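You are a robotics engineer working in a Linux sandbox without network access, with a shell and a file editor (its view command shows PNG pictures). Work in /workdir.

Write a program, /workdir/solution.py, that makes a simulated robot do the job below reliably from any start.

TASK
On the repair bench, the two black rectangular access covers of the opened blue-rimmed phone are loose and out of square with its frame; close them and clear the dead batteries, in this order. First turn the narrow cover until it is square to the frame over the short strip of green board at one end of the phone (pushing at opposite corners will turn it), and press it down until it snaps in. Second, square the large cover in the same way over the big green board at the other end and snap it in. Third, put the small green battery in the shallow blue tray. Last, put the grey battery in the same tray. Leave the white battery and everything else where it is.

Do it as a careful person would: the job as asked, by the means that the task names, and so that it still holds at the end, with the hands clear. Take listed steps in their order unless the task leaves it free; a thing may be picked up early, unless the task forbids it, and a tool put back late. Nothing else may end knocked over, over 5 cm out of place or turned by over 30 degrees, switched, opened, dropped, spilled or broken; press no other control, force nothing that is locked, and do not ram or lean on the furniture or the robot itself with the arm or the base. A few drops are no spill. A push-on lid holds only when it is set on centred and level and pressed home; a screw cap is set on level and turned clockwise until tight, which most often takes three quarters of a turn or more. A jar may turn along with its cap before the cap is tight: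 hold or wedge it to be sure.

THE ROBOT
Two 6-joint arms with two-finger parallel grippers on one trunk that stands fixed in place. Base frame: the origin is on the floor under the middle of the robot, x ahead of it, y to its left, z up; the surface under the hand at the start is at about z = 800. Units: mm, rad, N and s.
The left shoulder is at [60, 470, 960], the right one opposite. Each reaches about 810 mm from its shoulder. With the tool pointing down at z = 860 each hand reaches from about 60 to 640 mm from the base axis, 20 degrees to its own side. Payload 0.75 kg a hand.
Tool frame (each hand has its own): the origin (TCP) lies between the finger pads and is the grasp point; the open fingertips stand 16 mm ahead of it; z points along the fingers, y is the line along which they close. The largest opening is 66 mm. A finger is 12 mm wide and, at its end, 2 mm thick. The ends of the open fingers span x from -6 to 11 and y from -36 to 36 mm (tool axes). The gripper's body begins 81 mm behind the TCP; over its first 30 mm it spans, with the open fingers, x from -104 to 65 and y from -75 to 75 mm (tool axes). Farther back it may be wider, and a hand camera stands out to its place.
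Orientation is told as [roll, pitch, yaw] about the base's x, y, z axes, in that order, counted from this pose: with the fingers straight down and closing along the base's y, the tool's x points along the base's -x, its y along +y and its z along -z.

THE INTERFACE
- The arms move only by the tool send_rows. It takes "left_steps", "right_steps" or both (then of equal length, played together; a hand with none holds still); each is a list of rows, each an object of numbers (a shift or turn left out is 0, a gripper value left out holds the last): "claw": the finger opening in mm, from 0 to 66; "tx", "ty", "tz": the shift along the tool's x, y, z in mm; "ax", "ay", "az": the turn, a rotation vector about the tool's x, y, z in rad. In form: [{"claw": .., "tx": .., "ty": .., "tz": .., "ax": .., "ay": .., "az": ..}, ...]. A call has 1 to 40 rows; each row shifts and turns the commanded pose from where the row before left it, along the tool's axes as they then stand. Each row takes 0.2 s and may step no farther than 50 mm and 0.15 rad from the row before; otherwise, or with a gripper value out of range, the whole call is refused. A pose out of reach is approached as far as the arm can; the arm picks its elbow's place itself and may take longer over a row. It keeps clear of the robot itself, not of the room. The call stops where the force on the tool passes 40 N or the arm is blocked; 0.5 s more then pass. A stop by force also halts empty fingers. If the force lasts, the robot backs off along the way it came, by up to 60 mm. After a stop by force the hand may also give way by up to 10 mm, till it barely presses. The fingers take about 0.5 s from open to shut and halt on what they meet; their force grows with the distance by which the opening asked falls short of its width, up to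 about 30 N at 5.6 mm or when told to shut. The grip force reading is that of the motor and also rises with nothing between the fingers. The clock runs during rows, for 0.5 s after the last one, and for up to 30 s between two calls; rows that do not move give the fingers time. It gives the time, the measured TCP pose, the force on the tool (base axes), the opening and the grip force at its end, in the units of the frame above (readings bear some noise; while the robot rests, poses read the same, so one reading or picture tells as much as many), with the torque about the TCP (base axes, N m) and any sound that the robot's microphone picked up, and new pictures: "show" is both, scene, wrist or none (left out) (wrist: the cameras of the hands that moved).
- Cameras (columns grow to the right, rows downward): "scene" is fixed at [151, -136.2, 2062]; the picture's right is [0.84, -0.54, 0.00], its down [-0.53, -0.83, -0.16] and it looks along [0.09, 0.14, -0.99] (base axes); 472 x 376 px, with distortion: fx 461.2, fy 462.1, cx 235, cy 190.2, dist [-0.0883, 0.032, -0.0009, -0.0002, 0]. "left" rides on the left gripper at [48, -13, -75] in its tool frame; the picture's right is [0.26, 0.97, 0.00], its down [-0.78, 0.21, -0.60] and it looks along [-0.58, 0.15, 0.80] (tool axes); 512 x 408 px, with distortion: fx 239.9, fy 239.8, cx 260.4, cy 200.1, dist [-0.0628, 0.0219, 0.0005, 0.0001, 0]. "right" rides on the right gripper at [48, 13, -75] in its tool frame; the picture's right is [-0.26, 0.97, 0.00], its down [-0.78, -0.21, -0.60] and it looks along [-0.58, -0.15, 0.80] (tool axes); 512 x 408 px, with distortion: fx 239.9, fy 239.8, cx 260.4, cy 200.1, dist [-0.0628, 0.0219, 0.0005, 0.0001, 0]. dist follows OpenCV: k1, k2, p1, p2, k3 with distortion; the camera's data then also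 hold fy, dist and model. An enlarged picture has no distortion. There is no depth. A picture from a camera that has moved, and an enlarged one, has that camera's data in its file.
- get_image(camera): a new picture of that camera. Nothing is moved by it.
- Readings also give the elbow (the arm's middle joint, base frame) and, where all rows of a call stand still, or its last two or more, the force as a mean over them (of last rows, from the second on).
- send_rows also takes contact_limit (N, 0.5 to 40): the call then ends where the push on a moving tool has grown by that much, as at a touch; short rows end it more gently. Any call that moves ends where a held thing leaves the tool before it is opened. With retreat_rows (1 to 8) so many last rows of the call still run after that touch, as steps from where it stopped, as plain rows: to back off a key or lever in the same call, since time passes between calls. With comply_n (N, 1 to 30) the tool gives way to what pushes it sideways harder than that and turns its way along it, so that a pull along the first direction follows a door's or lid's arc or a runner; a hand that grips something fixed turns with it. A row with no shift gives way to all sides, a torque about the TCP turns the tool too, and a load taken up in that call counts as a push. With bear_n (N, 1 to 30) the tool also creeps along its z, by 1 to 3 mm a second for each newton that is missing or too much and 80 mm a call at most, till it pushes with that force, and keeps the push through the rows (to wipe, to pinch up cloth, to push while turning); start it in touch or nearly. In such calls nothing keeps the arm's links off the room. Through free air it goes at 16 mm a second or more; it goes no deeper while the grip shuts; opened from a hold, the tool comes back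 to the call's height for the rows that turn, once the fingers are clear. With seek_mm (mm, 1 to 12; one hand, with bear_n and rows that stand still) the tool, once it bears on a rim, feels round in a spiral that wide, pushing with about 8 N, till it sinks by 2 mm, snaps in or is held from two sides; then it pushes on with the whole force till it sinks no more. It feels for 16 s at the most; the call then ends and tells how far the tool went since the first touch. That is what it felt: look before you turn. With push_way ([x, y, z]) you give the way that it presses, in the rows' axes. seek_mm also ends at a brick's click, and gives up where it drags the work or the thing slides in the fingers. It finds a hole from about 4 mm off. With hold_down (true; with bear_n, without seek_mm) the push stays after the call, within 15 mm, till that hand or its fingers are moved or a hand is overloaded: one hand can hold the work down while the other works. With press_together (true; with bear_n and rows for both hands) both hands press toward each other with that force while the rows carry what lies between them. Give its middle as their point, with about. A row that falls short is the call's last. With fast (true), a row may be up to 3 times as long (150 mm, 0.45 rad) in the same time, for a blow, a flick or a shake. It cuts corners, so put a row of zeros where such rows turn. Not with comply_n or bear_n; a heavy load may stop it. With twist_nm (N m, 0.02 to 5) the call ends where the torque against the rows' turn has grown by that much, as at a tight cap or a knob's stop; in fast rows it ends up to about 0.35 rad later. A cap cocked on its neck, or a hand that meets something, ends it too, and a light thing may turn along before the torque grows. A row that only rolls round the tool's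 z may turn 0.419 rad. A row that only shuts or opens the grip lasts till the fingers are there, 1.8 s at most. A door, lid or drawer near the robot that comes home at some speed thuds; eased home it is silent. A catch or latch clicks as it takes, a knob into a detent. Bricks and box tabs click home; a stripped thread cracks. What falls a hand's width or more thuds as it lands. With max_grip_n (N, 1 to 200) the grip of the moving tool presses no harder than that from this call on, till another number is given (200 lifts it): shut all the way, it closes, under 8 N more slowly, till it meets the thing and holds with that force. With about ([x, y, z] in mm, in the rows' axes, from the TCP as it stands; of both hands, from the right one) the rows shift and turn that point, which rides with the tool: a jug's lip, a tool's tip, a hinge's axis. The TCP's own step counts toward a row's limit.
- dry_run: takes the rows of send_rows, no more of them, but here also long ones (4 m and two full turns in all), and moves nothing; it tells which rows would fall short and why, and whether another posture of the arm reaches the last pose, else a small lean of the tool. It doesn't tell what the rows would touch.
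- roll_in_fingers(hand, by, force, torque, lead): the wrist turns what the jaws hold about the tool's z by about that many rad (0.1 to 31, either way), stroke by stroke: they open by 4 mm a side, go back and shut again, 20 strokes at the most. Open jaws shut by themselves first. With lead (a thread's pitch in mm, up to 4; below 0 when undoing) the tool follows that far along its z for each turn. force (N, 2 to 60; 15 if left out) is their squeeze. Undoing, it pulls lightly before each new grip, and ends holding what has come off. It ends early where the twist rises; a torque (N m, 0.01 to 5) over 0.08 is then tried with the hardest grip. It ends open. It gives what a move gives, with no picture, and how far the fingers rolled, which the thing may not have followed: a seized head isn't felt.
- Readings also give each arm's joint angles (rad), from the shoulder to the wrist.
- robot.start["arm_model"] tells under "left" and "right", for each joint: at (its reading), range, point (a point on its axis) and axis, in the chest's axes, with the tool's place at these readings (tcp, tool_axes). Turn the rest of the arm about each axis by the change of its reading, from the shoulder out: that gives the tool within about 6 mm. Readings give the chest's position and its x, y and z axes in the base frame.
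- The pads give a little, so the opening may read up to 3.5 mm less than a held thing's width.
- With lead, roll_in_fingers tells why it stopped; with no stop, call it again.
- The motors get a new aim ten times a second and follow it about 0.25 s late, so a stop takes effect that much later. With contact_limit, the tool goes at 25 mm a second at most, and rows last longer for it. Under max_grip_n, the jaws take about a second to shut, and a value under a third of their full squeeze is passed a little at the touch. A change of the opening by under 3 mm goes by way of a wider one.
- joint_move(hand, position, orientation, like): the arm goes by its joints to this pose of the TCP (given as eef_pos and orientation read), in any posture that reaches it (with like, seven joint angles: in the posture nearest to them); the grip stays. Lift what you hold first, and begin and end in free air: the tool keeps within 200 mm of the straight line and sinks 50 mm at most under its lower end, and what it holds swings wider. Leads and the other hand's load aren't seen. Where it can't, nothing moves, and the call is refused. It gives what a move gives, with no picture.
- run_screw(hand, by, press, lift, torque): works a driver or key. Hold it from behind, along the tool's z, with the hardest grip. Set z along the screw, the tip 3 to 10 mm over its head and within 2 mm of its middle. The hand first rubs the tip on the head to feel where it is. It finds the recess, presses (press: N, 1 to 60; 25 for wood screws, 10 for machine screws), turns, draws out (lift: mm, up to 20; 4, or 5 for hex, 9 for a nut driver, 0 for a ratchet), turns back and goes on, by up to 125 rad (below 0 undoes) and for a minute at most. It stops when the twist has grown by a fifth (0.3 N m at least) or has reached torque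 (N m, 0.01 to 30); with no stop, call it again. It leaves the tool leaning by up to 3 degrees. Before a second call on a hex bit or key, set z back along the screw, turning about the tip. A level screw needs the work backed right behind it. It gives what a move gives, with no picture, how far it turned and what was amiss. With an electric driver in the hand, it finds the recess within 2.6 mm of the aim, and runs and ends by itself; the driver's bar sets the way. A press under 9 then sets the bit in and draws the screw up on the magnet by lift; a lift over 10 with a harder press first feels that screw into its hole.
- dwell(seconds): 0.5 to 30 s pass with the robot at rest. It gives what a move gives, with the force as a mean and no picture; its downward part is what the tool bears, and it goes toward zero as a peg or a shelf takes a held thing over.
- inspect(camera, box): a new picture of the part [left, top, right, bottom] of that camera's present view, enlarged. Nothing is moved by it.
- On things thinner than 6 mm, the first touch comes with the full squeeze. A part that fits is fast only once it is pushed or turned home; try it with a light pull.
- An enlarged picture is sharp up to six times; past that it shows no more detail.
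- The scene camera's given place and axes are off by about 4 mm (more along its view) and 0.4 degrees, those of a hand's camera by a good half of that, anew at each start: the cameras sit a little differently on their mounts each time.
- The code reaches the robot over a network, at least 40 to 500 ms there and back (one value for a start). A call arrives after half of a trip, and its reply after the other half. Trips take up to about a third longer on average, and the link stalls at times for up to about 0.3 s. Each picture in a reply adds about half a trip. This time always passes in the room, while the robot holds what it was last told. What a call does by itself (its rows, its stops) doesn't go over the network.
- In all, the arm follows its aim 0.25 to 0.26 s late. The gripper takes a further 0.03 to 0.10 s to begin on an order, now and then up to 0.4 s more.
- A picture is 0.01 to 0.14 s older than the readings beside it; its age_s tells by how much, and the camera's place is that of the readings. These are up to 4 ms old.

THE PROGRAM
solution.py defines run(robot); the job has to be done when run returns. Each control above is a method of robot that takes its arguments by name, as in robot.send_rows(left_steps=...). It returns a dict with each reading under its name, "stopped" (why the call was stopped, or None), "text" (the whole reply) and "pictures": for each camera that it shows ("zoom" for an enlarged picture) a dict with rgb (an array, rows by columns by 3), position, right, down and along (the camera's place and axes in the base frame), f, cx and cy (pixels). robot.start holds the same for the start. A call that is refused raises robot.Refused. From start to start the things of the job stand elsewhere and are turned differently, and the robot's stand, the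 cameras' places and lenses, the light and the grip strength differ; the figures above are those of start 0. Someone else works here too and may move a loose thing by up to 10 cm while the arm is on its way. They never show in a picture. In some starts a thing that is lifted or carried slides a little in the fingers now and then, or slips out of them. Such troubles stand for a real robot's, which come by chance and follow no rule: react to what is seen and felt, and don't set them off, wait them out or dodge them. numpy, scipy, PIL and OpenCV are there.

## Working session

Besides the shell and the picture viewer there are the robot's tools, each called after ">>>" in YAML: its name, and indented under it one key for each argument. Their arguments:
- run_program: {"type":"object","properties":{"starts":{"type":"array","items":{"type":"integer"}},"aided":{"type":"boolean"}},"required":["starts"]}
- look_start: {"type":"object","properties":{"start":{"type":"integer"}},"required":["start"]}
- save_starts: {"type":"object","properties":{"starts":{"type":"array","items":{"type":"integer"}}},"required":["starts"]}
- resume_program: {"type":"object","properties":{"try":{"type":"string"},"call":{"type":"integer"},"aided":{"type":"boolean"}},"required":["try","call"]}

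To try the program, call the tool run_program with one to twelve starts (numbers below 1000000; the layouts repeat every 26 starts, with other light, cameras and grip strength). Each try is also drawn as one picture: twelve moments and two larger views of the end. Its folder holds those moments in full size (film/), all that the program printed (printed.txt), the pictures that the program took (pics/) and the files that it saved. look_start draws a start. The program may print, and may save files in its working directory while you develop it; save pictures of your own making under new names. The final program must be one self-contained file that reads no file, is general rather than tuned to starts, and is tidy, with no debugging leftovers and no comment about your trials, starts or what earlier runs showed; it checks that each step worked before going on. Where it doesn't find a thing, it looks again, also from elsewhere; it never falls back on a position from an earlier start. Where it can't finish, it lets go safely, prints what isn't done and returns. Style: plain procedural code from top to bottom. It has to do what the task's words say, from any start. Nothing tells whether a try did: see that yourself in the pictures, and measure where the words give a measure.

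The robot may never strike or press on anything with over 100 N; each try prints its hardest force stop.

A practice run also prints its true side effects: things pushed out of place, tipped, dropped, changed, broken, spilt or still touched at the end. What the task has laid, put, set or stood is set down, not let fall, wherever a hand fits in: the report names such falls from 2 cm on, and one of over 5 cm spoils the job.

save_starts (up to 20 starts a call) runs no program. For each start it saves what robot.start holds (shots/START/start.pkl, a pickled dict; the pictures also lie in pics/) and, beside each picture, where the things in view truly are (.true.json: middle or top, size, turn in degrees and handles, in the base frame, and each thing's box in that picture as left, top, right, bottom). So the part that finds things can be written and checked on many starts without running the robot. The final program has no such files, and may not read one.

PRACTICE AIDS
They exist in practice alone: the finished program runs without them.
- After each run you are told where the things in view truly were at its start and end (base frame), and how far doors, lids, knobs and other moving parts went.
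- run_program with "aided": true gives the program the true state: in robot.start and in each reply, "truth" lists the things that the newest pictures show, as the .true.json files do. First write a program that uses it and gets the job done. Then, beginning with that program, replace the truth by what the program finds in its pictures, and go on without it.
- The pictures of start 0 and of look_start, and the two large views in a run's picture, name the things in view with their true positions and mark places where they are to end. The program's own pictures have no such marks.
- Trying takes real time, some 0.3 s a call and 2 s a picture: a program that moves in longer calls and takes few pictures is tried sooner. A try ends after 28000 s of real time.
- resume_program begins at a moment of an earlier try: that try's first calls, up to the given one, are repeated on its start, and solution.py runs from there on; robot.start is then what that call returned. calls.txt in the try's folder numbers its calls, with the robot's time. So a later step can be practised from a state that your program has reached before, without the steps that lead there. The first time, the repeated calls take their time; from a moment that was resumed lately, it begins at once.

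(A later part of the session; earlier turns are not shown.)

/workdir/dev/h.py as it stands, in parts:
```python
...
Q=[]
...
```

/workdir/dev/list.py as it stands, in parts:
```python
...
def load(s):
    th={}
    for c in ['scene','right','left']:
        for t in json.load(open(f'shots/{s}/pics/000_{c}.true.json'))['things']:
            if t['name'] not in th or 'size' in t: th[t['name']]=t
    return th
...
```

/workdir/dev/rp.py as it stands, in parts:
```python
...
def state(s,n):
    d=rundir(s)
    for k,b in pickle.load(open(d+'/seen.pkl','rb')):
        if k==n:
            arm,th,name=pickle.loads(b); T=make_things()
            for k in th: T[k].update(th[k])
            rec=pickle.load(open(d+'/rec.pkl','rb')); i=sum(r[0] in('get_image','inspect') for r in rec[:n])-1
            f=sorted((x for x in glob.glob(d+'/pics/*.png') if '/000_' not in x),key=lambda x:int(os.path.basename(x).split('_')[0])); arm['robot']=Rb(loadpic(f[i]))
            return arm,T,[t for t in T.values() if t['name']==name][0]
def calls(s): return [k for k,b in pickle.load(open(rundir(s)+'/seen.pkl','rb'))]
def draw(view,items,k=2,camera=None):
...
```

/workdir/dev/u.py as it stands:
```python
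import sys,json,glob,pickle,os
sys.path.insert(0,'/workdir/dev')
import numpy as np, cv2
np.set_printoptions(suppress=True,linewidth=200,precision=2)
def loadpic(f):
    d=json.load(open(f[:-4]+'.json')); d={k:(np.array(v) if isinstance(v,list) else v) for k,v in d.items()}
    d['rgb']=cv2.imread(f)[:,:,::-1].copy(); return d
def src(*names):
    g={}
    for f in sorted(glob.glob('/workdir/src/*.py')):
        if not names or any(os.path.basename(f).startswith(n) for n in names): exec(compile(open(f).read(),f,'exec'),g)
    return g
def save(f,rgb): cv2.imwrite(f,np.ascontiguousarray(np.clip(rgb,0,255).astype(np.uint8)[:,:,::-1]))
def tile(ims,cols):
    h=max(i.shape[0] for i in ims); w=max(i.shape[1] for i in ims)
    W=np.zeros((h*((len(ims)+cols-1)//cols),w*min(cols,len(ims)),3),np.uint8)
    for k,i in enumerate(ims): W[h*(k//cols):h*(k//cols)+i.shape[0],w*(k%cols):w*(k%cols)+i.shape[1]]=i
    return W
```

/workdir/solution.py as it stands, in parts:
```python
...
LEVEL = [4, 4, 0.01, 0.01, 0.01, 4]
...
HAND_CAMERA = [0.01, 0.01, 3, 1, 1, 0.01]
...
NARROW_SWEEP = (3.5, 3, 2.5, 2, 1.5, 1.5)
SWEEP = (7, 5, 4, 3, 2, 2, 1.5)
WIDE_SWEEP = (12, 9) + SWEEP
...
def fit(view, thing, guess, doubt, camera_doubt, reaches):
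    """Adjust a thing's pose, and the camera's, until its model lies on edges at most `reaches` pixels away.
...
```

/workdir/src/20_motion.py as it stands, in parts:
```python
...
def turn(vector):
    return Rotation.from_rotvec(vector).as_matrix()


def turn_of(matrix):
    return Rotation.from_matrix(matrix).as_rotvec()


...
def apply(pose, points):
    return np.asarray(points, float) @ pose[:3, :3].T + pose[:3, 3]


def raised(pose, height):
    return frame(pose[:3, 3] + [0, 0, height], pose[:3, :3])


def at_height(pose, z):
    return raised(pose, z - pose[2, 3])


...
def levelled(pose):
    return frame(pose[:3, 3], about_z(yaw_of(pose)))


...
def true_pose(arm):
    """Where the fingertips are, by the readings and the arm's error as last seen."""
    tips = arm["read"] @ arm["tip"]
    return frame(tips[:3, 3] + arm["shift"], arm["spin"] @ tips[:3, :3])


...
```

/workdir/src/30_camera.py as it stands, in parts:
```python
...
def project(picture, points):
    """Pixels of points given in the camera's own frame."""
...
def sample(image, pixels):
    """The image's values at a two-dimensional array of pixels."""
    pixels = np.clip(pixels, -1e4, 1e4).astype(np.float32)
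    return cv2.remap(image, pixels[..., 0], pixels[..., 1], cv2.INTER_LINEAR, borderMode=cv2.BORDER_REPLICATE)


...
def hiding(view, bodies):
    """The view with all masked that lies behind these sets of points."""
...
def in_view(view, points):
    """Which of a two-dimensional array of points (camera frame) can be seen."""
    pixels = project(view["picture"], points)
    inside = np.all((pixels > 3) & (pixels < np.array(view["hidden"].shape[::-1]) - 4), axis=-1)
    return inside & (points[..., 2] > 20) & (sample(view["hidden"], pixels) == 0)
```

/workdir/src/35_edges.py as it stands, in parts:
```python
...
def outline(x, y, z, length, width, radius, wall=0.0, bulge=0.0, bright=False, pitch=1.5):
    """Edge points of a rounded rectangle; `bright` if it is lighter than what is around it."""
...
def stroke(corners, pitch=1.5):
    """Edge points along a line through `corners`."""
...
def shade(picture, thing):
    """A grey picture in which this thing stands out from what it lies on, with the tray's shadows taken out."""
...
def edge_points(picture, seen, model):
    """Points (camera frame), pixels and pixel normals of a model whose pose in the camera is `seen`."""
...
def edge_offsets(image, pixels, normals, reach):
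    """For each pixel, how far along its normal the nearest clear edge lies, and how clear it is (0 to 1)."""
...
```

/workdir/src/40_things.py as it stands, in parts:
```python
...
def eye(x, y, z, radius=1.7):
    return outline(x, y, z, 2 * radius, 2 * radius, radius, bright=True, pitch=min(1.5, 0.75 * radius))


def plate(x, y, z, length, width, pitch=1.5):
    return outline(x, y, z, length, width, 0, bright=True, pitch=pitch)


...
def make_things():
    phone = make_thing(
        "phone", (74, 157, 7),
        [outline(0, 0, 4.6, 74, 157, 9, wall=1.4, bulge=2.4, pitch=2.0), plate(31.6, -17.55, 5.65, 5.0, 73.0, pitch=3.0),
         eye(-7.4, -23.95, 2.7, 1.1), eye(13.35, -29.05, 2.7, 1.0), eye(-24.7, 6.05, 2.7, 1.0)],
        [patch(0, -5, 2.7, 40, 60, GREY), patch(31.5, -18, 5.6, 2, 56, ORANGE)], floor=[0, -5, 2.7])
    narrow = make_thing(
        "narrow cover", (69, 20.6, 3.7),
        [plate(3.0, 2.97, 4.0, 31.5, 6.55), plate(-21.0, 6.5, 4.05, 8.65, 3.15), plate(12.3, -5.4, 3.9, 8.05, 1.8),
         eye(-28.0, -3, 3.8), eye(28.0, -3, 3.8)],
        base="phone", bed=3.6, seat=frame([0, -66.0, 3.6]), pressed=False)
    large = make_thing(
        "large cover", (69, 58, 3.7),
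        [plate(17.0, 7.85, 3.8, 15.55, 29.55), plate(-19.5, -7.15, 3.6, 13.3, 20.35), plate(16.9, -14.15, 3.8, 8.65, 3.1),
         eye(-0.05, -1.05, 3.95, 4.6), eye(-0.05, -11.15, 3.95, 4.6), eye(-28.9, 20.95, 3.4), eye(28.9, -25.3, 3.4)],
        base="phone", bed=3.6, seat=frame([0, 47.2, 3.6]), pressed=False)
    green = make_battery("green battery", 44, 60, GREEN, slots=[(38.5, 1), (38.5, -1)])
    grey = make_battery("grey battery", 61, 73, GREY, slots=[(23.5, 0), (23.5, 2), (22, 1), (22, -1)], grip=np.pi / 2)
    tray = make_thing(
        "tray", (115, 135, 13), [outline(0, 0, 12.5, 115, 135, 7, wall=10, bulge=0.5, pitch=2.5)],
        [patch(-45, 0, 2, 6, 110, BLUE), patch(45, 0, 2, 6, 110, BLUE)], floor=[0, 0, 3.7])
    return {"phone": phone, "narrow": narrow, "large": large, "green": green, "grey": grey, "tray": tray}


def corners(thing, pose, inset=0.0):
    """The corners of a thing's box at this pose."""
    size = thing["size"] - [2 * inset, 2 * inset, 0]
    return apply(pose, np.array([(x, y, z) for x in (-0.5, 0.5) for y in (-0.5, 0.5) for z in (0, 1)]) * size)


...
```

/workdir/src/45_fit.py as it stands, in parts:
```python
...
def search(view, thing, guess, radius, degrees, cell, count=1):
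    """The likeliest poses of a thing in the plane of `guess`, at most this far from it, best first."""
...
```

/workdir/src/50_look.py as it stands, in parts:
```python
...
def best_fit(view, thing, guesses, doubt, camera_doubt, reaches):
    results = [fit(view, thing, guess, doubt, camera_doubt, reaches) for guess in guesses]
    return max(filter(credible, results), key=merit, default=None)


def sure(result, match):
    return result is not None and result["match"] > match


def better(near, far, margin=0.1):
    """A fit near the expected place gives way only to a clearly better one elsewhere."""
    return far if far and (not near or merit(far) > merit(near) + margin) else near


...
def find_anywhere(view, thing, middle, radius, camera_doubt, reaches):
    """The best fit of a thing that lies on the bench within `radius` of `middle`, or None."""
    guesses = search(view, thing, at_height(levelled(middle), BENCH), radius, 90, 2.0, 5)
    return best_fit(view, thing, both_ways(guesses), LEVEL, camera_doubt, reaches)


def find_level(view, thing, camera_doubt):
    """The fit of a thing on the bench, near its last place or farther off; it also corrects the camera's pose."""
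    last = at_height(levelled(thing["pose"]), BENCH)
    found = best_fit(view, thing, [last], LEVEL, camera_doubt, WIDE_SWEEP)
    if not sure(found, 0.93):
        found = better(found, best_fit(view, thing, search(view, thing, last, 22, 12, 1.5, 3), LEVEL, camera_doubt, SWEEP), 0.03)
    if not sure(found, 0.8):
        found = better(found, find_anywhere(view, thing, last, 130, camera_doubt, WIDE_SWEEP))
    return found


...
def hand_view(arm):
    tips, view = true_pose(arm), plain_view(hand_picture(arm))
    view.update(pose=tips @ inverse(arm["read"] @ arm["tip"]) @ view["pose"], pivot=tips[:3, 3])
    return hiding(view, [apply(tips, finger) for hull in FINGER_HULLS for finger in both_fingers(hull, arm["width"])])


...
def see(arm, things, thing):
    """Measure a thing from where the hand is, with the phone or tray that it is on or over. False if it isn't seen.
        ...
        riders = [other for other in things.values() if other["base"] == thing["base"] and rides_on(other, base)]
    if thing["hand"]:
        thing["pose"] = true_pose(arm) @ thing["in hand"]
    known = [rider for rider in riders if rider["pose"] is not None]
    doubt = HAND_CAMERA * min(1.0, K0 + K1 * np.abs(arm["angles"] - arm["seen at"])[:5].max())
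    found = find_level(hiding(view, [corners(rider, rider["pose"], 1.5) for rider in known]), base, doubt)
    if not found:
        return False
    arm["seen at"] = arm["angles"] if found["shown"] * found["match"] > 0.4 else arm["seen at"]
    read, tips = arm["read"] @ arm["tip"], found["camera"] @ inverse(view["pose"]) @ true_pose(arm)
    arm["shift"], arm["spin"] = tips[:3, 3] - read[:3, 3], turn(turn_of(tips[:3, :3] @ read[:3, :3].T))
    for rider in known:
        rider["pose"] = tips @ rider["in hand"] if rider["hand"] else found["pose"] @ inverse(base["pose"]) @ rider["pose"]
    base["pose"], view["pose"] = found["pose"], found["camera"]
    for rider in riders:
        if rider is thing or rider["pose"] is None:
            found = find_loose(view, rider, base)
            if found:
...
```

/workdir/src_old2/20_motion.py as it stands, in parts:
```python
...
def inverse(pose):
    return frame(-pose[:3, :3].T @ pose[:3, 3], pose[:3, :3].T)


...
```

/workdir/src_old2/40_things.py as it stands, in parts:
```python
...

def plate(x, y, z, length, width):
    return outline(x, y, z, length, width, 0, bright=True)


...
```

```bash
cd /workdir && python3 - <<'E'
import re
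p='src/50_look.py'; s=open(p).read()
s=s.replace('''    if not sure(found, 0.8):
        found = better(found, find_anywhere(view, thing, last, 130, camera_doubt, WIDE_SWEEP))
    return found
''','''    for up in (-4, 4):
        if not sure(found, 0.9):
            other = dict(view, pose=raised(view["pose"], up), pivot=view["pivot"] + [0, 0, up])
            found = better(found, best_fit(other, thing, search(other, thing, last, 22, 12, 1.5, 2), LEVEL, HAND_CAMERA, SWEEP), 0.07)
    if not sure(found, 0.8):
        far = find_anywhere(view, thing, last, 130, camera_doubt, WIDE_SWEEP)
        found = better(found, far if sure(far, 0.78) else None)
    return found
''')
s=s.replace('''    arm["seen at"] = arm["angles"] if found["shown"] * found["match"] > 0.4 else arm["seen at"]
''','''    if sure(found, 0.88) and found["shown"] > 0.4:
        arm["seen at"] = arm["angles"]
''')
open(p,'w').write(s)
p='dev/rp.py'; s=open(p).read()
s=s.replace("arm,th,name=pickle.loads(b); T=make_things()","arm,th,name=pickle.loads(b); T=make_things(); arm.setdefault('seen at',np.full(6,9.0))")
open(p,'w').write(s)
E
time python3 dev/seq.py 228:0:200
```

```text
5 r   z857.0 phone 0.90/0.80 narro 1.00/1.00 large 0.96/0.55 [-4.5 -3.1 -2.4] [  0.7  17.2   0.  -34.3]
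7 r   z848.3 phone 0.96/0.57 narro 1.00/1.00 [-5.5 -3.4 -2.2] [  0.8  17.2  -0.  -34.2]
9 r   z818.0 phone 0.99/0.50 narro 1.00/1.00 [-5.3 -3.4 -2.3] [  0.7  17.2   0.  -34.1]
18 r H z821.0 phone 1.00/0.24 narro 0.97/0.96 [-5.4 -3.4 -2.3] [ 0.5  4.  18.2 -0.1]
24 r H z807.6 phone 0.99/0.23 narro 0.95/1.00 [-5.3 -3.4 -2.3] [-0.1 -0.1  4.8  0.2]
29 r   z850.3 phone 1.00/0.50 narro 1.00/1.00 [-5.6 -3.4 -2.2] [ 0.   0.4 -0.   0.2]
31 r   z819.3 phone 0.99/0.46 narro 1.00/1.00 [-5.5 -3.3 -2.2] [-0.   0.5  0.   0.1]
37 r   z860.9 phone 1.00/0.43 narro 1.00/1.00 [-5.1 -3.2 -2.2] [-0.2  0.1  0.   0.2]
39 r   z861.1 phone 0.98/0.50 large 0.92/1.00 [-5.1 -2.6 -2.3] [15.8  6.   3.4 66.1]
41 r   z857.8 phone 0.91/0.86 [-5.4 -2.9 -2.5] 
46 r   z860.8 phone 0.83/0.81 [-5.4 -2.8 -2.4] 
48 r   z861.7 phone 0.99/0.51 large 0.94/1.00 [-5.2 -2.6 -2.4] [15.6  5.7  3.4 66. ]
50 r   z857.3 phone 0.91/0.86 [-5.6 -2.8 -2.5] 
55 r   z858.7 phone 0.81/0.79 [-5.4 -2.9 -2.5] 
57 r   z860.8 phone 1.00/0.50 large 0.94/1.00 [-5.2 -2.6 -2.5] [15.6  5.7  3.4 66.1]
59 r   z851.2 phone 1.00/0.30 large 0.85/1.00 [-5.2 -2.5 -2.5] [15.6  5.7  3.4 66. ]
61 r   z820.4 phone 0.96/0.26 large 0.84/1.00 [-5.3 -2.4 -2.6] [15.6  5.7  3.4 66. ]
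70 r H z815.0 phone 0.98/0.37 large 0.83/1.00 [-5.5 -2.4 -2.6] [-2.2 -4.  13.8  0.3]
76 r H z808.0 phone 1.00/0.38 large 0.88/1.00 [-5.4 -2.4 -2.6] [ 0.2  0.   6.8 -0.1]
81 r   z852.4 phone 1.00/0.54 large 0.75/1.00 [-5.4 -2.4 -2.7] [ 0.2 -3.5  0.   0.8]
83 r   z820.4 phone 1.00/0.59 large 0.69/1.00 [-5.6 -2.5 -2.7] [ 0.4 -3.4 -0.   1.2]
87 r   z855.2 phone 1.00/0.53 large 0.74/1.00 [-5.7 -2.4 -2.7] [ 0.3 -3.4  0.   0.9]
89 r   z858.7 phone 0.92/0.38 large 0.97/1.00 [-5.4 -2.5 -2.7] [-0.2 -3.2  0.  -0.5]
91 r   z823.6 phone 0.76/0.47 large 0.82/1.00 [-5.  -2.6 -2.7] [-0.2 -3.   0.  -0.8]
97 r H z824.9 phone 0.76/0.30 large 0.96/1.00 [-6.5 -4.3 -1.7] [ 1.3  4.4 20.5  0.3]
100 r H z808.4 phone - [-6.5 -4.3 -1.7] [0.8 0.5 4.  0.1]
109 r H z812.5 phone 0.75/0.36 large 0.92/1.00 [ 1.5 -4.9 -2.5] [ 0.6 -3.   8.1 -0.2]
118 r H z809.0 phone - [ 1.5 -4.9 -2.5] [-1.   2.8  4.6  0.3]
127 r H z810.3 phone 0.73/0.35 large 1.00/1.00 [ 1.5 -4.9 -2.5] [-0.5 -4.3 10.2  0.3]
130 r H z813.2 phone 0.82/0.30 large 1.00/1.00 [ 1.6 -4.9 -2.5] [ 2.3 -3.1 13.1  1.2]
134 r H z812.1 phone 0.86/0.37 large 0.76/1.00 [ 1.6 -4.9 -2.5] [ 2.3 -4.8 12.1  1.4]
137 r H z811.8 phone 0.80/0.35 large 0.94/1.00 [ 1.6 -4.8 -2.4] [ 1.7 -5.8 11.7  0.6]
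145 r H z809.7 phone 0.79/0.29 large 0.81/1.00 [ 1.6 -4.8 -2.4] [2.2 2.1 9.7 0.7]
154 r H z813.1 phone - [ 1.6 -4.8 -2.4] [ 2.4  0.7 13.   1.1]
159 r   z844.8 phone 0.85/0.60 large 0.99/1.00 [-4.8 -3.  -1.7] [ 0.3  0.2  0.  -0. ]
161 r   z813.3 phone 0.78/0.42 large 0.96/1.00 [-5.2 -2.9 -1.8] [0.4 0.1 0.  0.1]
166 r   z856.6 phone 0.95/0.35 large 0.98/1.00 [-5.2 -2.9 -1.9] [ 0.4 -0.2 -0.  -0.2]
169 l   z856.8 green 0.99/1.00 [-0.5 -1.1  1.2] 
171 l   z843.5 green 1.00/1.00 [-0.7 -1.1  1.2] 
173 l   z813.7 green 0.99/1.00 [-0.7 -1.1  1.3] 
182 l H z821.2 tray 1.00/0.34 green 1.00/0.88 [-1.3 -1.2  1.7] 
191 l   z858.8 tray 1.00/0.47 green 1.00/1.00 [-1.6 -1.1  1.9] 
193 l   z860.3 grey  1.00/1.00 [-1.1 -0.2  2.2] 
195 l   z843.8 grey  0.99/1.00 [-1.2 -0.1  2.2] 
197 l   z815.1 grey  0.98/1.00 [-1.   0.1  2.1] 
real	0m29.864s
user	0m28.530s
sys	0m0.453s
```

```bash
cd /workdir && python3 dev/rp.py 228:91 228:97 228:100 228:46
```

```text
228:91 True
228:97 True
228:100 True
228:46 True
```

View /workdir/dev/m.png

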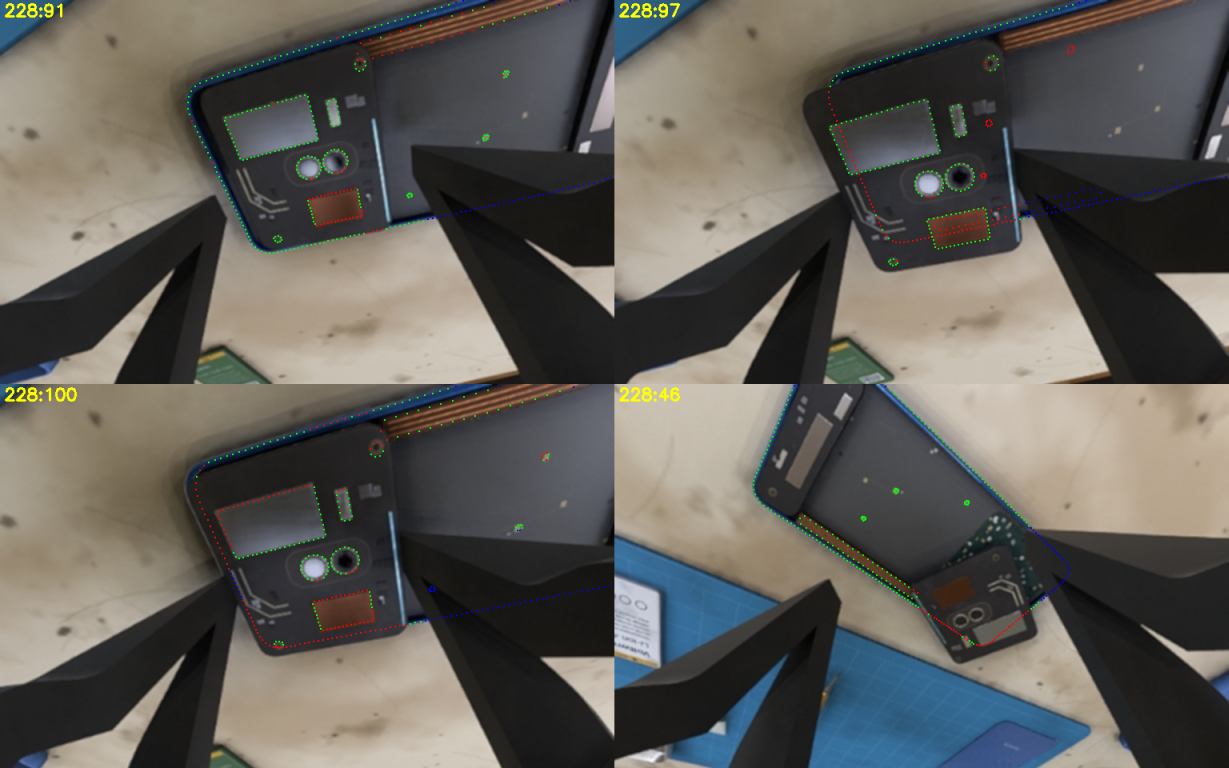

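```bash
cd /workdir && cat dev/w3.py dev/u.py; cat > dev/x1.py <<'E'
from rp import *
arm,T,t=state('228',91); ok=see(arm,T,t); v=hand_view(arm)
im=draw(v,[(T['phone'],T['phone']['pose'])],k=4)
arm,T,t=state('228',83); ok=see(arm,T,t); v=hand_view(arm)
im2=draw(v,[(T['phone'],T['phone']['pose'])],k=4)
save('dev/m.png',np.vstack([im[:450,900:2048],cv2.resize(im2[:1000,:2048],(1148,560),interpolation=cv2.INTER_AREA)]))
E
python3 dev/x1.py
```

```text
from rp import *
def plan_view(view,pose,xs,ys,z):
    grid=np.stack(np.broadcast_arrays(xs[None,:],ys[:,None],z),-1)
    return sample(view['picture']['rgb'],project(view['picture'],apply(inverse(view['pose'])@pose,grid)))
if __name__=='__main__':
  ims=[]
  for a,z in (('104:9',5.6),('106:5',5.6),('104:35',2),('106:5',2),('106:76',2),('106:59',5.6)):
    s,n=a.split(':'); arm,T,t=state(s,int(n)); ok=see(arm,T,t); v=hand_view(arm); P=T['phone']['pose']
    X=np.arange(-42,42,0.3); Y=np.arange(83,-83,-0.3)
    im=plan_view(v,P,X,Y,z); im=(255*(im/255.)**0.7).astype(np.uint8)
    for x in range(-40,41,10):
        c=int((x-X[0])/0.3); im[:8,c]=(255,0,0); cv2.putText(im,str(x),(c,18),0,0.3,(255,0,0))
    for y in range(-80,81,10):
        r=int((Y[0]-y)/0.3); im[r,:8]=(255,0,0); cv2.putText(im,str(y),(8,r+3),0,0.3,(255,0,0))
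    ims.append(im)
    from w1 import chroma
    print(a,np.array(chroma(v,T['phone'],inverse(v['pose'])@P)))
  save('dev/m.png',tile(ims,6))
import sys,json,glob,pickle,os
sys.path.insert(0,'/workdir/dev')
import numpy as np, cv2
np.set_printoptions(suppress=True,linewidth=200,precision=2)
def loadpic(f):
    d=json.load(open(f[:-4]+'.json')); d={k:(np.array(v) if isinstance(v,list) else v) for k,v in d.items()}
    d['rgb']=cv2.imread(f)[:,:,::-1].copy(); return d
def src(*names):
    g={}
    for f in sorted(glob.glob('/workdir/src/*.py')):
        if not names or any(os.path.basename(f).startswith(n) for n in names): exec(compile(open(f).read(),f,'exec'),g)
    return g
def save(f,rgb): cv2.imwrite(f,np.ascontiguousarray(np.clip(rgb,0,255).astype(np.uint8)[:,:,::-1]))
def tile(ims,cols):
    h=max(i.shape[0] for i in ims); w=max(i.shape[1] for i in ims)
    W=np.zeros((h*((len(ims)+cols-1)//cols),w*min(cols,len(ims)),3),np.uint8)
    for k,i in enumerate(ims): W[h*(k//cols):h*(k//cols)+i.shape[0],w*(k%cols):w*(k%cols)+i.shape[1]]=i
    return W
```

View /workdir/dev/m.png

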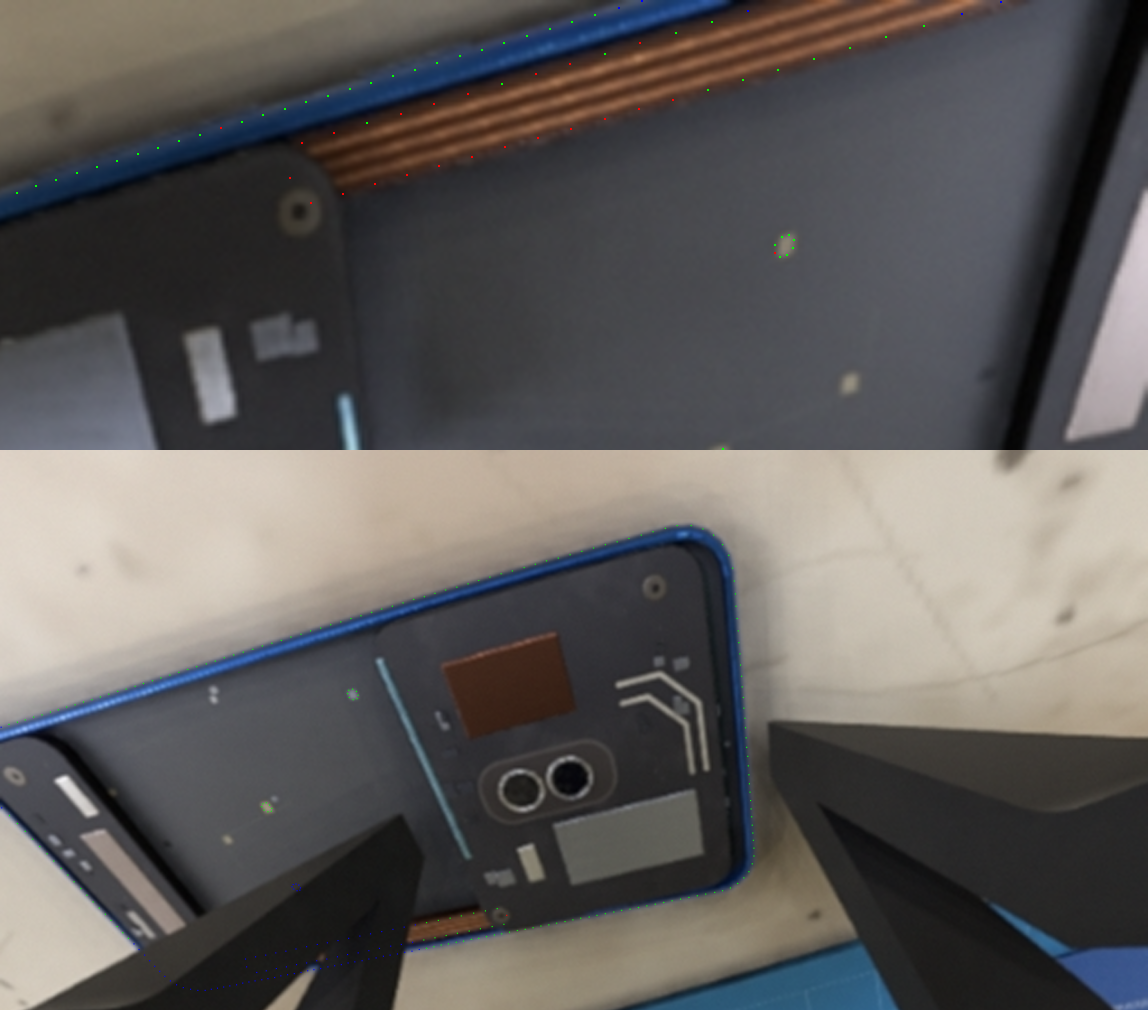

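```bash
cd /workdir && cat > dev/x2.py <<'E'
from rp import *
g=see.__globals__; Q=[]
old=g['find_level']
def new(v,t,*a):
    r=old(v,t,*a); Q.append((t['name'],r)); return r
g['find_level']=new
X=np.arange(-40,40,0.15); Y=np.arange(80,-80,-0.15)
acc={z:[0,0] for z in (2.7,5.65)}; V=[]
for s in ['104','106','130','140','146','151','208','210','219','223','227','228']:
    for n in calls(s):
        arm,T,t=state(s,n)
        if np.abs(arm['spin']@arm['spin'].T-np.eye(3)).max()>1e-3 or 'seat' not in t or t['hand']: continue
        Q.clear(); ok=see(arm,T,t)
        if not ok or Q[0][0]!='phone' or Q[0][1]['match']<0.75 or Q[0][1]['shown']<0.4: continue
        v=hand_view(arm); v=hiding(v,[corners(T[k],T[k]['pose'],-1) for k in ('narrow','large') if T[k]['pose'] is not None])
        V.append((s,n,v,T['phone']['pose'],Q[0][1]['match']))
pickle.dump(V,open('dev/PV.pkl','wb')); print(len(V))
E
time python3 dev/x2.py
cat > dev/x3.py <<'E'
from rp import *
V=pickle.load(open('dev/PV.pkl','rb'))
X=np.arange(-40,40,0.15); Y=np.arange(80,-80,-0.15); ims=[]
for z in (2.7,5.65):
    a=b=0
    grid=np.stack(np.broadcast_arrays(X[None,:],Y[:,None],z),-1)
    for s,n,v,P,m in V:
        pts=apply(inverse(v['pose'])@P,grid); im=sample(v['picture']['rgb'],project(v['picture'],pts)).astype(float); k=in_view(v,pts)
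        w=k*(100/np.maximum(pts[...,2],40))**6
        a=a+im*w[...,None]; b=b+w
    im=a/np.maximum(b,1e-9)[...,None]; pickle.dump(im,open(f'dev/mos{z}.pkl','wb')); im=(255*np.clip(im/170.,0,1)).astype(np.uint8)
    for x in range(-40,41,10):
        c=min(int((x-X[0])/0.15),len(X)-1); im[:8,c]=(255,0,0); cv2.putText(im,str(x),(c,18),0,0.4,(255,0,0))
    for y in range(-70,81,10):
        r=int((Y[0]-y)/0.15); im[r,:8]=(255,0,0); cv2.putText(im,str(y),(8,r+3),0,0.4,(255,0,0))
    ims.append(im)
save('dev/m.png',tile(ims,2))
E
python3 dev/x3.py
```

```text
177
real	2m57.492s
user	2m44.696s
sys	0m4.059s
```

View /workdir/dev/m.png

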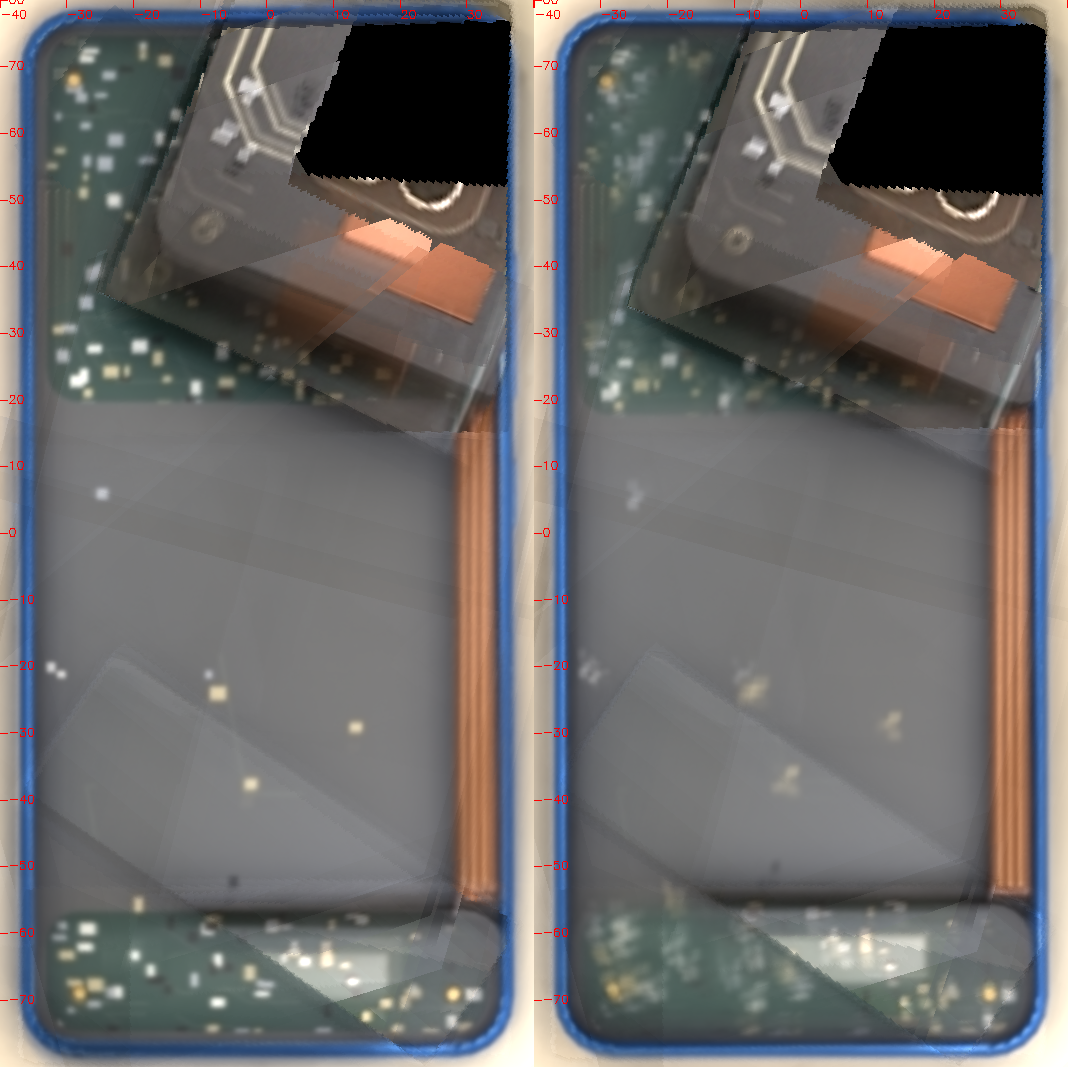

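```bash
cd /workdir && cat > dev/x4.py <<'E'
from u import *
X=np.arange(-40,40,0.15); Y=np.arange(80,-80,-0.15)
im=pickle.load(open('dev/mos2.7.pkl','rb'))[...,0]
for x,y in [(-24.7,6),(-7.4,-24),(13.3,-29),(-2.3,-37.7),(-8.7,-21.2),(-32.3,-20),(-30.8,-21),(-19.2,-55.8),(-26.8,-59.5)]:
    c=int(round((x+40)/.15)); r=int(round((80-y)/.15)); w=im[r-12:r+13,c-12:c+13]; bg=np.percentile(w,20); m=(w-bg)>(w[9:16,9:16].max()-bg)/2
    n,l=cv2.connectedComponents(m.astype(np.uint8)); m=l==l[12,12]; rr,cc=np.nonzero(m)
    print(x,y,'->',round(X[c-12]+cc.mean()*.15,2),round(Y[r-12]-rr.mean()*.15,2),'size',round((cc.max()-cc.min()+1)*.15,2),round((rr.max()-rr.min()+1)*.15,2),round(bg),round(w.max()))
im=pickle.load(open('dev/mos5.65.pkl','rb'))
p=im[500:800,:,0].mean(0); print([(round(x,2),int(v)) for x,v in zip(X[450:520],p[450:520])])
E
python3 dev/x4.py
```

```text
-24.7 6 -> -24.75 6.03 size 1.8 1.65 82 131
-7.4 -24 -> -7.36 -23.94 size 2.4 1.95 83 154
13.3 -29 -> 13.32 -29.02 size 1.8 1.65 85 153
-2.3 -37.7 -> -2.43 -37.57 size 1.8 1.65 90 157
-8.7 -21.2 -> -8.76 -21.12 size 1.2 1.35 78 127
-32.3 -20 -> -31.78 -20.45 size 2.55 2.55 58 140
-30.8 -21 -> -30.87 -21.07 size 1.35 1.05 70 140
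-19.2 -55.8 -> -19.28 -55.6 size 1.5 2.25 60 134
-26.8 -59.5 -> -26.93 -59.27 size 2.25 1.8 58 160
[(np.float64(27.5), 60), (np.float64(27.65), 60), (np.float64(27.8), 60), (np.float64(27.95), 61), (np.float64(28.1), 63), (np.float64(28.25), 66), (np.float64(28.4), 69), (np.float64(28.55), 73), (np.float64(28.7), 79), (np.float64(28.85), 86), (np.float64(29.0), 93), (np.float64(29.15), 102), (np.float64(29.3), 112), (np.float64(29.45), 122), (np.float64(29.6), 131), (np.float64(29.75), 136), (np.float64(29.9), 136), (np.float64(30.05), 132), (np.float64(30.2), 125), (np.float64(30.35), 119), (np.float64(30.5), 115), (np.float64(30.65), 114), (np.float64(30.8), 117), (np.float64(30.95), 124), (np.float64(31.1), 132), (np.float64(31.25), 136), (np.float64(31.4), 136), (np.float64(31.55), 132), (np.float64(31.7), 125), (np.float64(31.85), 119), (np.float64(32.0), 114), (np.float64(32.15), 113), (np.float64(32.3), 116), (np.float64(32.45), 122), (np.float64(32.6), 130), (np.float64(32.75), 135), (np.float64(32.9), 135), (np.float64(33.05), 131), (np.float64(33.2), 124), (np.float64(33.35), 117), (np.float64(33.5), 111), (np.float64(33.65), 104), (np.float64(33.8), 96), (np.float64(33.95), 87), (np.float64(34.1), 77), (np.float64(34.25), 66), (np.float64(34.4), 56), (np.float64(34.55), 47), (np.float64(34.7), 40), (np.float64(34.85), 36), (np.float64(35.0), 35), (np.float64(35.15), 37), (np.float64(35.3), 40), (np.float64(35.45), 44), (np.float64(35.6), 46), (np.float64(35.75), 46), (np.float64(35.9), 46), (np.float64(36.05), 46), (np.float64(36.2), 47), (np.float64(36.35), 49), (np.float64(36.5), 54), (np.float64(36.65), 62), (np.float64(36.8), 72), (np.float64(36.95), 85), (np.float64(37.1), 97), (np.float64(37.25), 109), (np.float64(37.4), 117), (np.float64(37.55), 123), (np.float64(37.7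), 127), (np.float64(37.85), 129)]
```

```bash
cd /workdir && python3 - <<'E'
p='src/40_things.py'; s=open(p).read()
s=s.replace('''pitch=2.0), plate(31.6, -17.55, 5.65, 5.0, 73.0, pitch=3.0),
         eye(-7.4, -23.95, 2.7, 1.1), eye(13.35, -29.05, 2.7, 1.0), eye(-24.7, 6.05, 2.7, 1.0)],''','''pitch=2.0), stroke([(29.3, -54, 5.65), (29.3, 19, 5.65)]),
         eye(-7.4, -23.95, 2.7, 1.1), eye(13.3, -29.0, 2.7, 0.95), eye(-24.75, 6.05, 2.7, 0.95), eye(-2.45, -37.6, 2.7, 0.95)],''')
s=s.replace('''def plate(x, y, z, length, width, pitch=1.5):
    return outline(x, y, z, length, width, 0, bright=True, pitch=pitch)''','''def plate(x, y, z, length, width):
    return outline(x, y, z, length, width, 0, bright=True)''')
open(p,'w').write(s)
E
time python3 dev/seq.py 228:0:167
```

```text
5 r   z857.0 phone 0.87/0.80 narro 1.00/1.00 large 0.96/0.55 [-4.4 -3.3 -2.6] [  0.7  17.3   0.  -34.3]
7 r   z848.6 phone 0.92/0.59 narro 1.00/1.00 [-5.2 -3.5 -2. ] [  0.9  17.3   0.  -34.3]
9 r   z818.3 phone 0.98/0.49 narro 1.00/1.00 [-5.  -3.5 -2.1] [  0.8  17.3   0.  -34.2]
18 r H z821.2 phone 1.00/0.26 narro 0.97/0.96 [-5.2 -3.5 -2.1] [ 0.5  4.  18.4 -0.1]
24 r H z807.7 phone 0.99/0.25 narro 0.95/1.00 [-5.2 -3.5 -2.1] [-0.1 -0.1  4.9  0.2]
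29 r   z850.6 phone 1.00/0.51 narro 1.00/1.00 [-5.3 -3.5 -2.1] [ 0.1  0.4 -0.   0.2]
31 r   z819.6 phone 1.00/0.47 narro 0.99/1.00 [-5.2 -3.4 -2.1] [-0.   0.5  0.   0.1]
37 r   z861.1 phone 1.00/0.45 narro 1.00/1.00 [-4.9 -3.3 -2.2] [-0.2  0.1  0.   0.2]
39 r   z861.1 phone 0.97/0.50 large 0.92/1.00 [-5.1 -2.9 -2.1] [15.8  6.   3.4 66.2]
41 r   z857.7 phone 0.92/0.86 [-5.5 -3.  -2.4] 
46 r   z860.9 phone 0.83/0.82 [-5.3 -2.9 -2.4] 
48 r   z861.7 phone 1.00/0.49 large 0.94/1.00 [-5.1 -2.8 -2.3] [15.6  5.7  3.4 66.1]
50 r   z857.3 phone 0.91/0.86 [-5.6 -2.9 -2.5] 
55 r   z858.7 phone 0.83/0.79 [-5.4 -3.  -2.5] 
57 r   z860.9 phone 0.99/0.48 large 0.93/1.00 [-5.2 -2.8 -2.4] [15.5  5.8  3.4 66.2]
59 r   z851.0 phone 1.00/0.28 large 0.85/1.00 [-5.5 -2.7 -2.3] [15.6  5.7  3.4 66. ]
61 r   z820.3 phone 1.00/0.24 large 0.85/1.00 [-5.4 -2.5 -2.4] [15.6  5.7  3.4 65.9]
70 r H z814.9 phone 0.98/0.39 large 0.83/1.00 [-5.6 -2.5 -2.4] [-2.1 -3.9 13.8  0.3]
76 r H z807.9 phone 1.00/0.39 large 0.88/1.00 [-5.4 -2.5 -2.5] [ 0.2  0.1  6.7 -0.1]
81 r   z852.3 phone 1.00/0.55 large 0.76/1.00 [-5.5 -2.5 -2.6] [ 0.2 -3.5  0.   0.7]
83 r   z820.3 phone 1.00/0.59 large 0.69/1.00 [-5.7 -2.5 -2.6] [ 0.4 -3.4  0.   1.2]
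87 r   z855.2 phone 1.00/0.55 large 0.74/1.00 [-5.7 -2.5 -2.7] [ 0.3 -3.4  0.   0.9]
89 r   z858.8 phone 0.98/0.42 large 0.96/1.00 [-5.3 -2.6 -2.7] [-0.2 -3.2  0.  -0.4]
91 r   z823.6 phone 0.93/0.51 large 0.82/1.00 [-5.  -2.7 -2.6] [-0.2 -2.9  0.  -0.7]
97 r H z826.5 phone 0.99/0.33 large 0.96/1.00 [-4.9 -2.7 -2.6] [ 1.1  3.2 22.1  0. ]
100 r H z813.9 phone 0.92/0.32 large 0.96/1.00 [-1.  -1.7 -6. ] [-0.  -0.   9.5  0.1]
109 r H z810.1 phone 0.92/0.29 large 0.92/1.00 [-1.  -1.7 -6. ] [ 0.3 -0.   5.7 -0.3]
118 r H z806.3 phone 0.88/0.28 large 0.99/1.00 [-1.2 -1.6 -6.1] [ 0.4  5.6  5.5 -0.7]
127 r H z807.4 phone 0.87/0.29 large 0.92/1.00 [-1.3 -1.6 -6.2] [-1.4 -0.8  6.5 -0.4]
130 r H z810.4 phone 0.92/0.33 large 0.92/1.00 [-1.3 -1.6 -6.2] [1.3 0.8 9.5 0.5]
134 r H z809.4 phone 0.91/0.33 large 0.78/1.00 [-1.2 -1.7 -6.3] [ 1.3 -1.1  8.5  0.7]
137 r H z809.0 phone 0.84/0.31 large 0.90/1.00 [-1.2 -1.7 -6.3] [ 0.7 -1.9  8.1 -0. ]
145 r H z807.0 phone 0.91/0.29 large 0.83/1.00 [-1.1 -1.7 -6.3] [ 1.3  6.3  6.2 -0. ]
154 r H z810.4 phone 0.79/0.29 large 0.98/1.00 [-1.1 -1.7 -6.4] [0.5 2.6 7.4 0.4]
159 r   z844.9 phone 0.99/0.54 large 0.99/1.00 [-4.8 -2.5 -3.2] [ 0.1 -0.   0.  -0.2]
161 r   z813.7 phone 0.76/0.46 large 0.96/1.00 [-4.8 -2.4 -3.2] [-0.  -0.3  0.  -0.4]
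166 r   z856.7 phone 0.97/0.38 large 0.99/1.00 [-5.1 -2.5 -3.2] [ 0.2 -0.4 -0.  -0.2]
real	0m22.766s
user	0m21.568s
sys	0m0.437s
```

```bash
cd /workdir && cat > dev/x1.py <<'E'
from rp import *
g=see.__globals__
ims=[]
for n in (100,161):
    arm,T,t=state('228',n); arm['shift'][2]=-4.9; arm['spin']=turn([np.radians(-2.7),np.radians(-2.6),turn_of(arm['spin'])[2]])
    v=hand_view(arm)
    if t['hand']: t['pose']=true_pose(arm)@t['in hand']
    vh=hiding(v,[corners(T[k],T[k]['pose'],1.5) for k in ('narrow','large')])
    P=at_height(levelled(T['phone']['pose']),800)
    r=max((fit(vh,T['phone'],q,LEVEL,HAND_CAMERA*0.12,SWEEP) for q in [P]+search(vh,T['phone'],P,22,12,1.5,3)),key=merit); print(r['match'],r['shown'])
    ims.append(draw(vh,[(T['phone'],r['pose'])],k=3,camera=r['camera'])[:750,400:])
save('dev/m.png',cv2.resize(np.vstack(ims),None,fx=.8,fy=.8,interpolation=cv2.INTER_AREA))
E
python3 dev/x1.py
```

```text
0.8526315789473684 0.31456953642384106
0.8074534161490683 0.5331125827814569
```

View /workdir/dev/m.png

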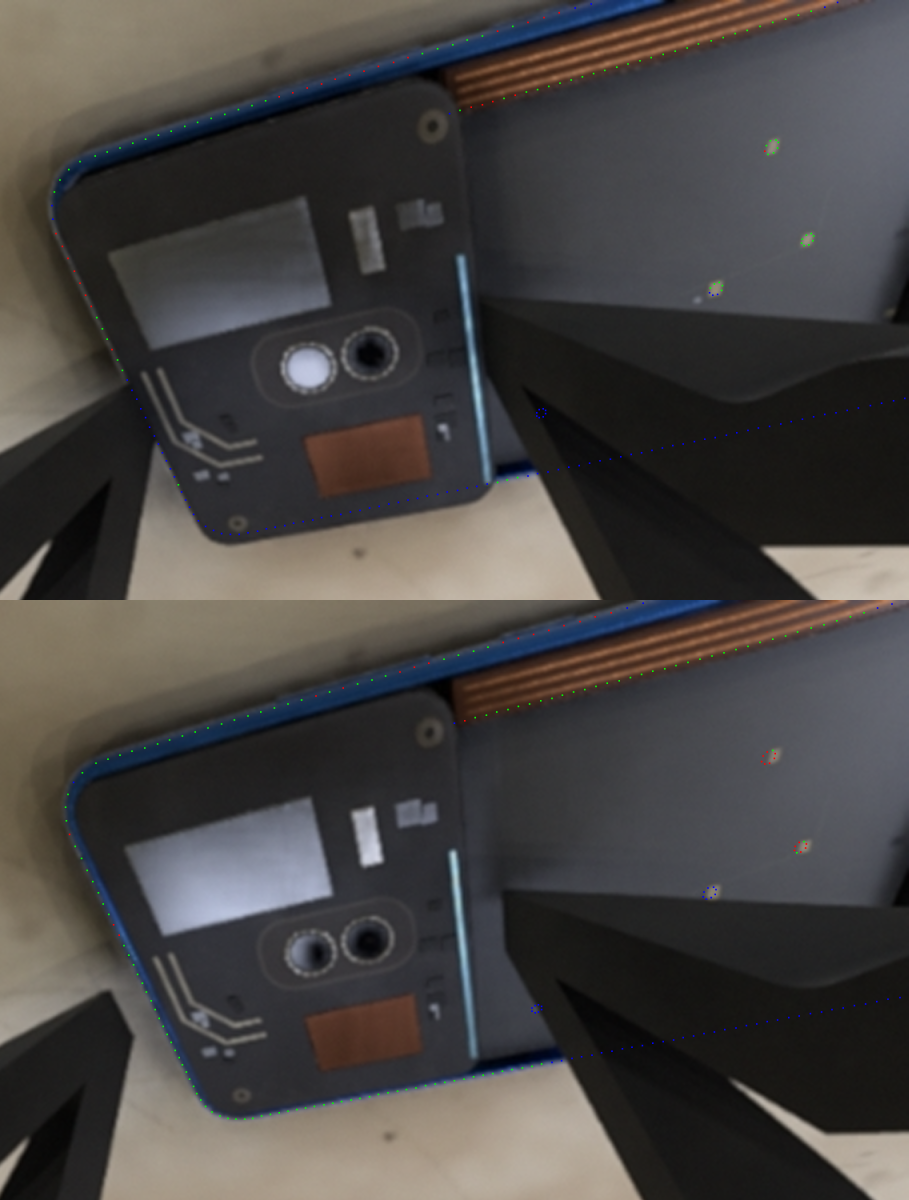

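```bash
cd /workdir && cat > dev/x4.py <<'E'
from rp import *
V=pickle.load(open('dev/PV.pkl','rb')); T=make_things(); ph=T['phone']; M=ph['model']
R={0:[],1:[]}
for s,n,v,P,m in V:
    if m<0.85: continue
    r=fit(v,ph,P,LEVEL,HAND_CAMERA,NARROW_SWEEP); seen=inverse(r['camera'])@r['pose']
    pts,px,nn=edge_points(v['picture'],seen,M); vis=in_view(v,pts[None])[0]
    off,cl=edge_offsets(shade(v['picture'],ph),px,nn,3.5)
    out=M[:,[4,3,5]]*[1,-1,0]; k=np.sum((project(v['picture'],pts+0.1*out@seen[:3,:3].T)-px)*nn,1)*10
    far=np.sum((M[:,:3]-inverse(seen)[:3,3])*out,1)>0
    o=np.where(vis&(cl>.3)&(np.abs(k)>1.5),off/k,np.nan)
    R[0].append(np.where(far,o,np.nan)); R[1].append(np.where(~far,o,np.nan))
import warnings; warnings.simplefilter('ignore')
a,b=[np.nanmedian(R[i],0) for i in (0,1)]
def show(name,m,c):
    i=np.nonzero(m)[0]; i=i[np.argsort(M[i,c])]
    print(name,' '.join('%d:%.1f/%.1f'%(M[j,c],a[j],b[j]) for j in i[::2]).replace('nan','').replace('0.','.'))
o=M[:,2]==4.6
show('x+',o&(M[:,0]>36.9),1); show('x-',o&(M[:,0]<-36.9),1); show('y+',o&(M[:,1]>70),0); show('y-',o&(M[:,1]<-70),0); show('rib',M[:,2]==5.65,1)
E
python3 dev/x4.py
```

```text
x+ -70:.0/-.1 -66:.1/.0 -62:.1/.0 -58:.1/.0 -54:.1/.0 -50:.1/.0 -46:.1/.0 -42:.1/.0 -38:.1/.0 -34:.1/.0 -30:.1/.0 -26:.1/.0 -22:.1/.0 -18:.1/.0 -14:.1/-.0 -10:.1/.0 -6:.1/-.0 -2:.1/-.0 2:.1/.3 6:.1/.4 10:.0/.3 14:.0/-.0 18:-.0/-.0 22:.2/.3 26:.3/.2 30:1.5/.3 34:/.4 38:.0/.4 42:/.3 46:-.1/.0 50:/-.0 54:.0/-.0 58:/-.0 62:-.0/-.0 66:/-.1 70:.1/-.0
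x- -70:.0/-.1 -66:.0/-.1 -62:.0/-.0 -58:.0/-.0 -54:.0/-.0 -50:.0/-.0 -46:-.0/-.0 -42:.0/.0 -38:-.0/.0 -34:-.0/-.0 -30:-.0/.0 -26:.0/.0 -22:-.0/.0 -18:.0/.0 -14:.0/.0 -10:.0/.0 -6:.0/.0 -2:.0/.0 2:.0/.0 6:-.0/.0 10:-.0/.0 14:-.0/.0 18:-.0/-.0 22:-.0/-.0 26:-.0/-.0 30:-.0/-.0 34:-.1/-.0 38:-.0/-.0 42:-.0/-.0 46:-.0/-.0 50:-.0/-.0 54:-.0/-.0 58:-.0/-.0 62:.0/-.0 66:.0/-.0 70:-.0/-.1
y+ -36:-.0/-.1 -35:.0/-.0 -32:.0/-.0 -29:.0/-.0 -24:-.0/-.0 -20:-.0/-.0 -16:.0/-.0 -12:-.0/-.1 -8:-.0/-.0 -4:.0/ 0:-.0/ 3:.0/ 7:.0/ 11:-.0/ 15:-.0/ 19:-.0/ 23:.0/ 27:.1/ 30:.0/ 34:/ 36:.2/
y- -36:.0/-.1 -35:.1/-.1 -32:.0/-.0 -29:-.0/-.1 -25:.0/-.0 -21:.0/-.0 -17:-.0/-.0 -13:-.0/-.0 -9:-.0/-.0 -5:-.0/-.0 -1:-.0/-.0 2:-.0/-.0 6:-.0/-.0 10:-.0/-.0 14:-.0/-.0 18:-.0/-.0 22:-.0/.1 26:-.0/-.0 30:-.1/-.1 34:.0/-.0 36:.0/-.0
rib -52:-.5/-.1 -49:-.3/-.1 -46:-.2/-.1 -43:-.2/-.1 -40:-.2/-.1 -37:-.2/-.1 -34:-.1/-.1 -31:-.2/-.1 -28:-.2/-.1 -25:-.2/-.1 -22:-.2/-.0 -19:-.2/-.1 -16:-.2/-.1 -13:-.2/-.1 -10:-.2/-.1 -7:-.1/-.1 -4:-.2/-.1 -1:-.2/-.1 1:-.2/-.1 4:-.2/-.1 7:-.1/-.1 10:-.1/-.1 13:-.0/-.1 16:.0/-.3
```

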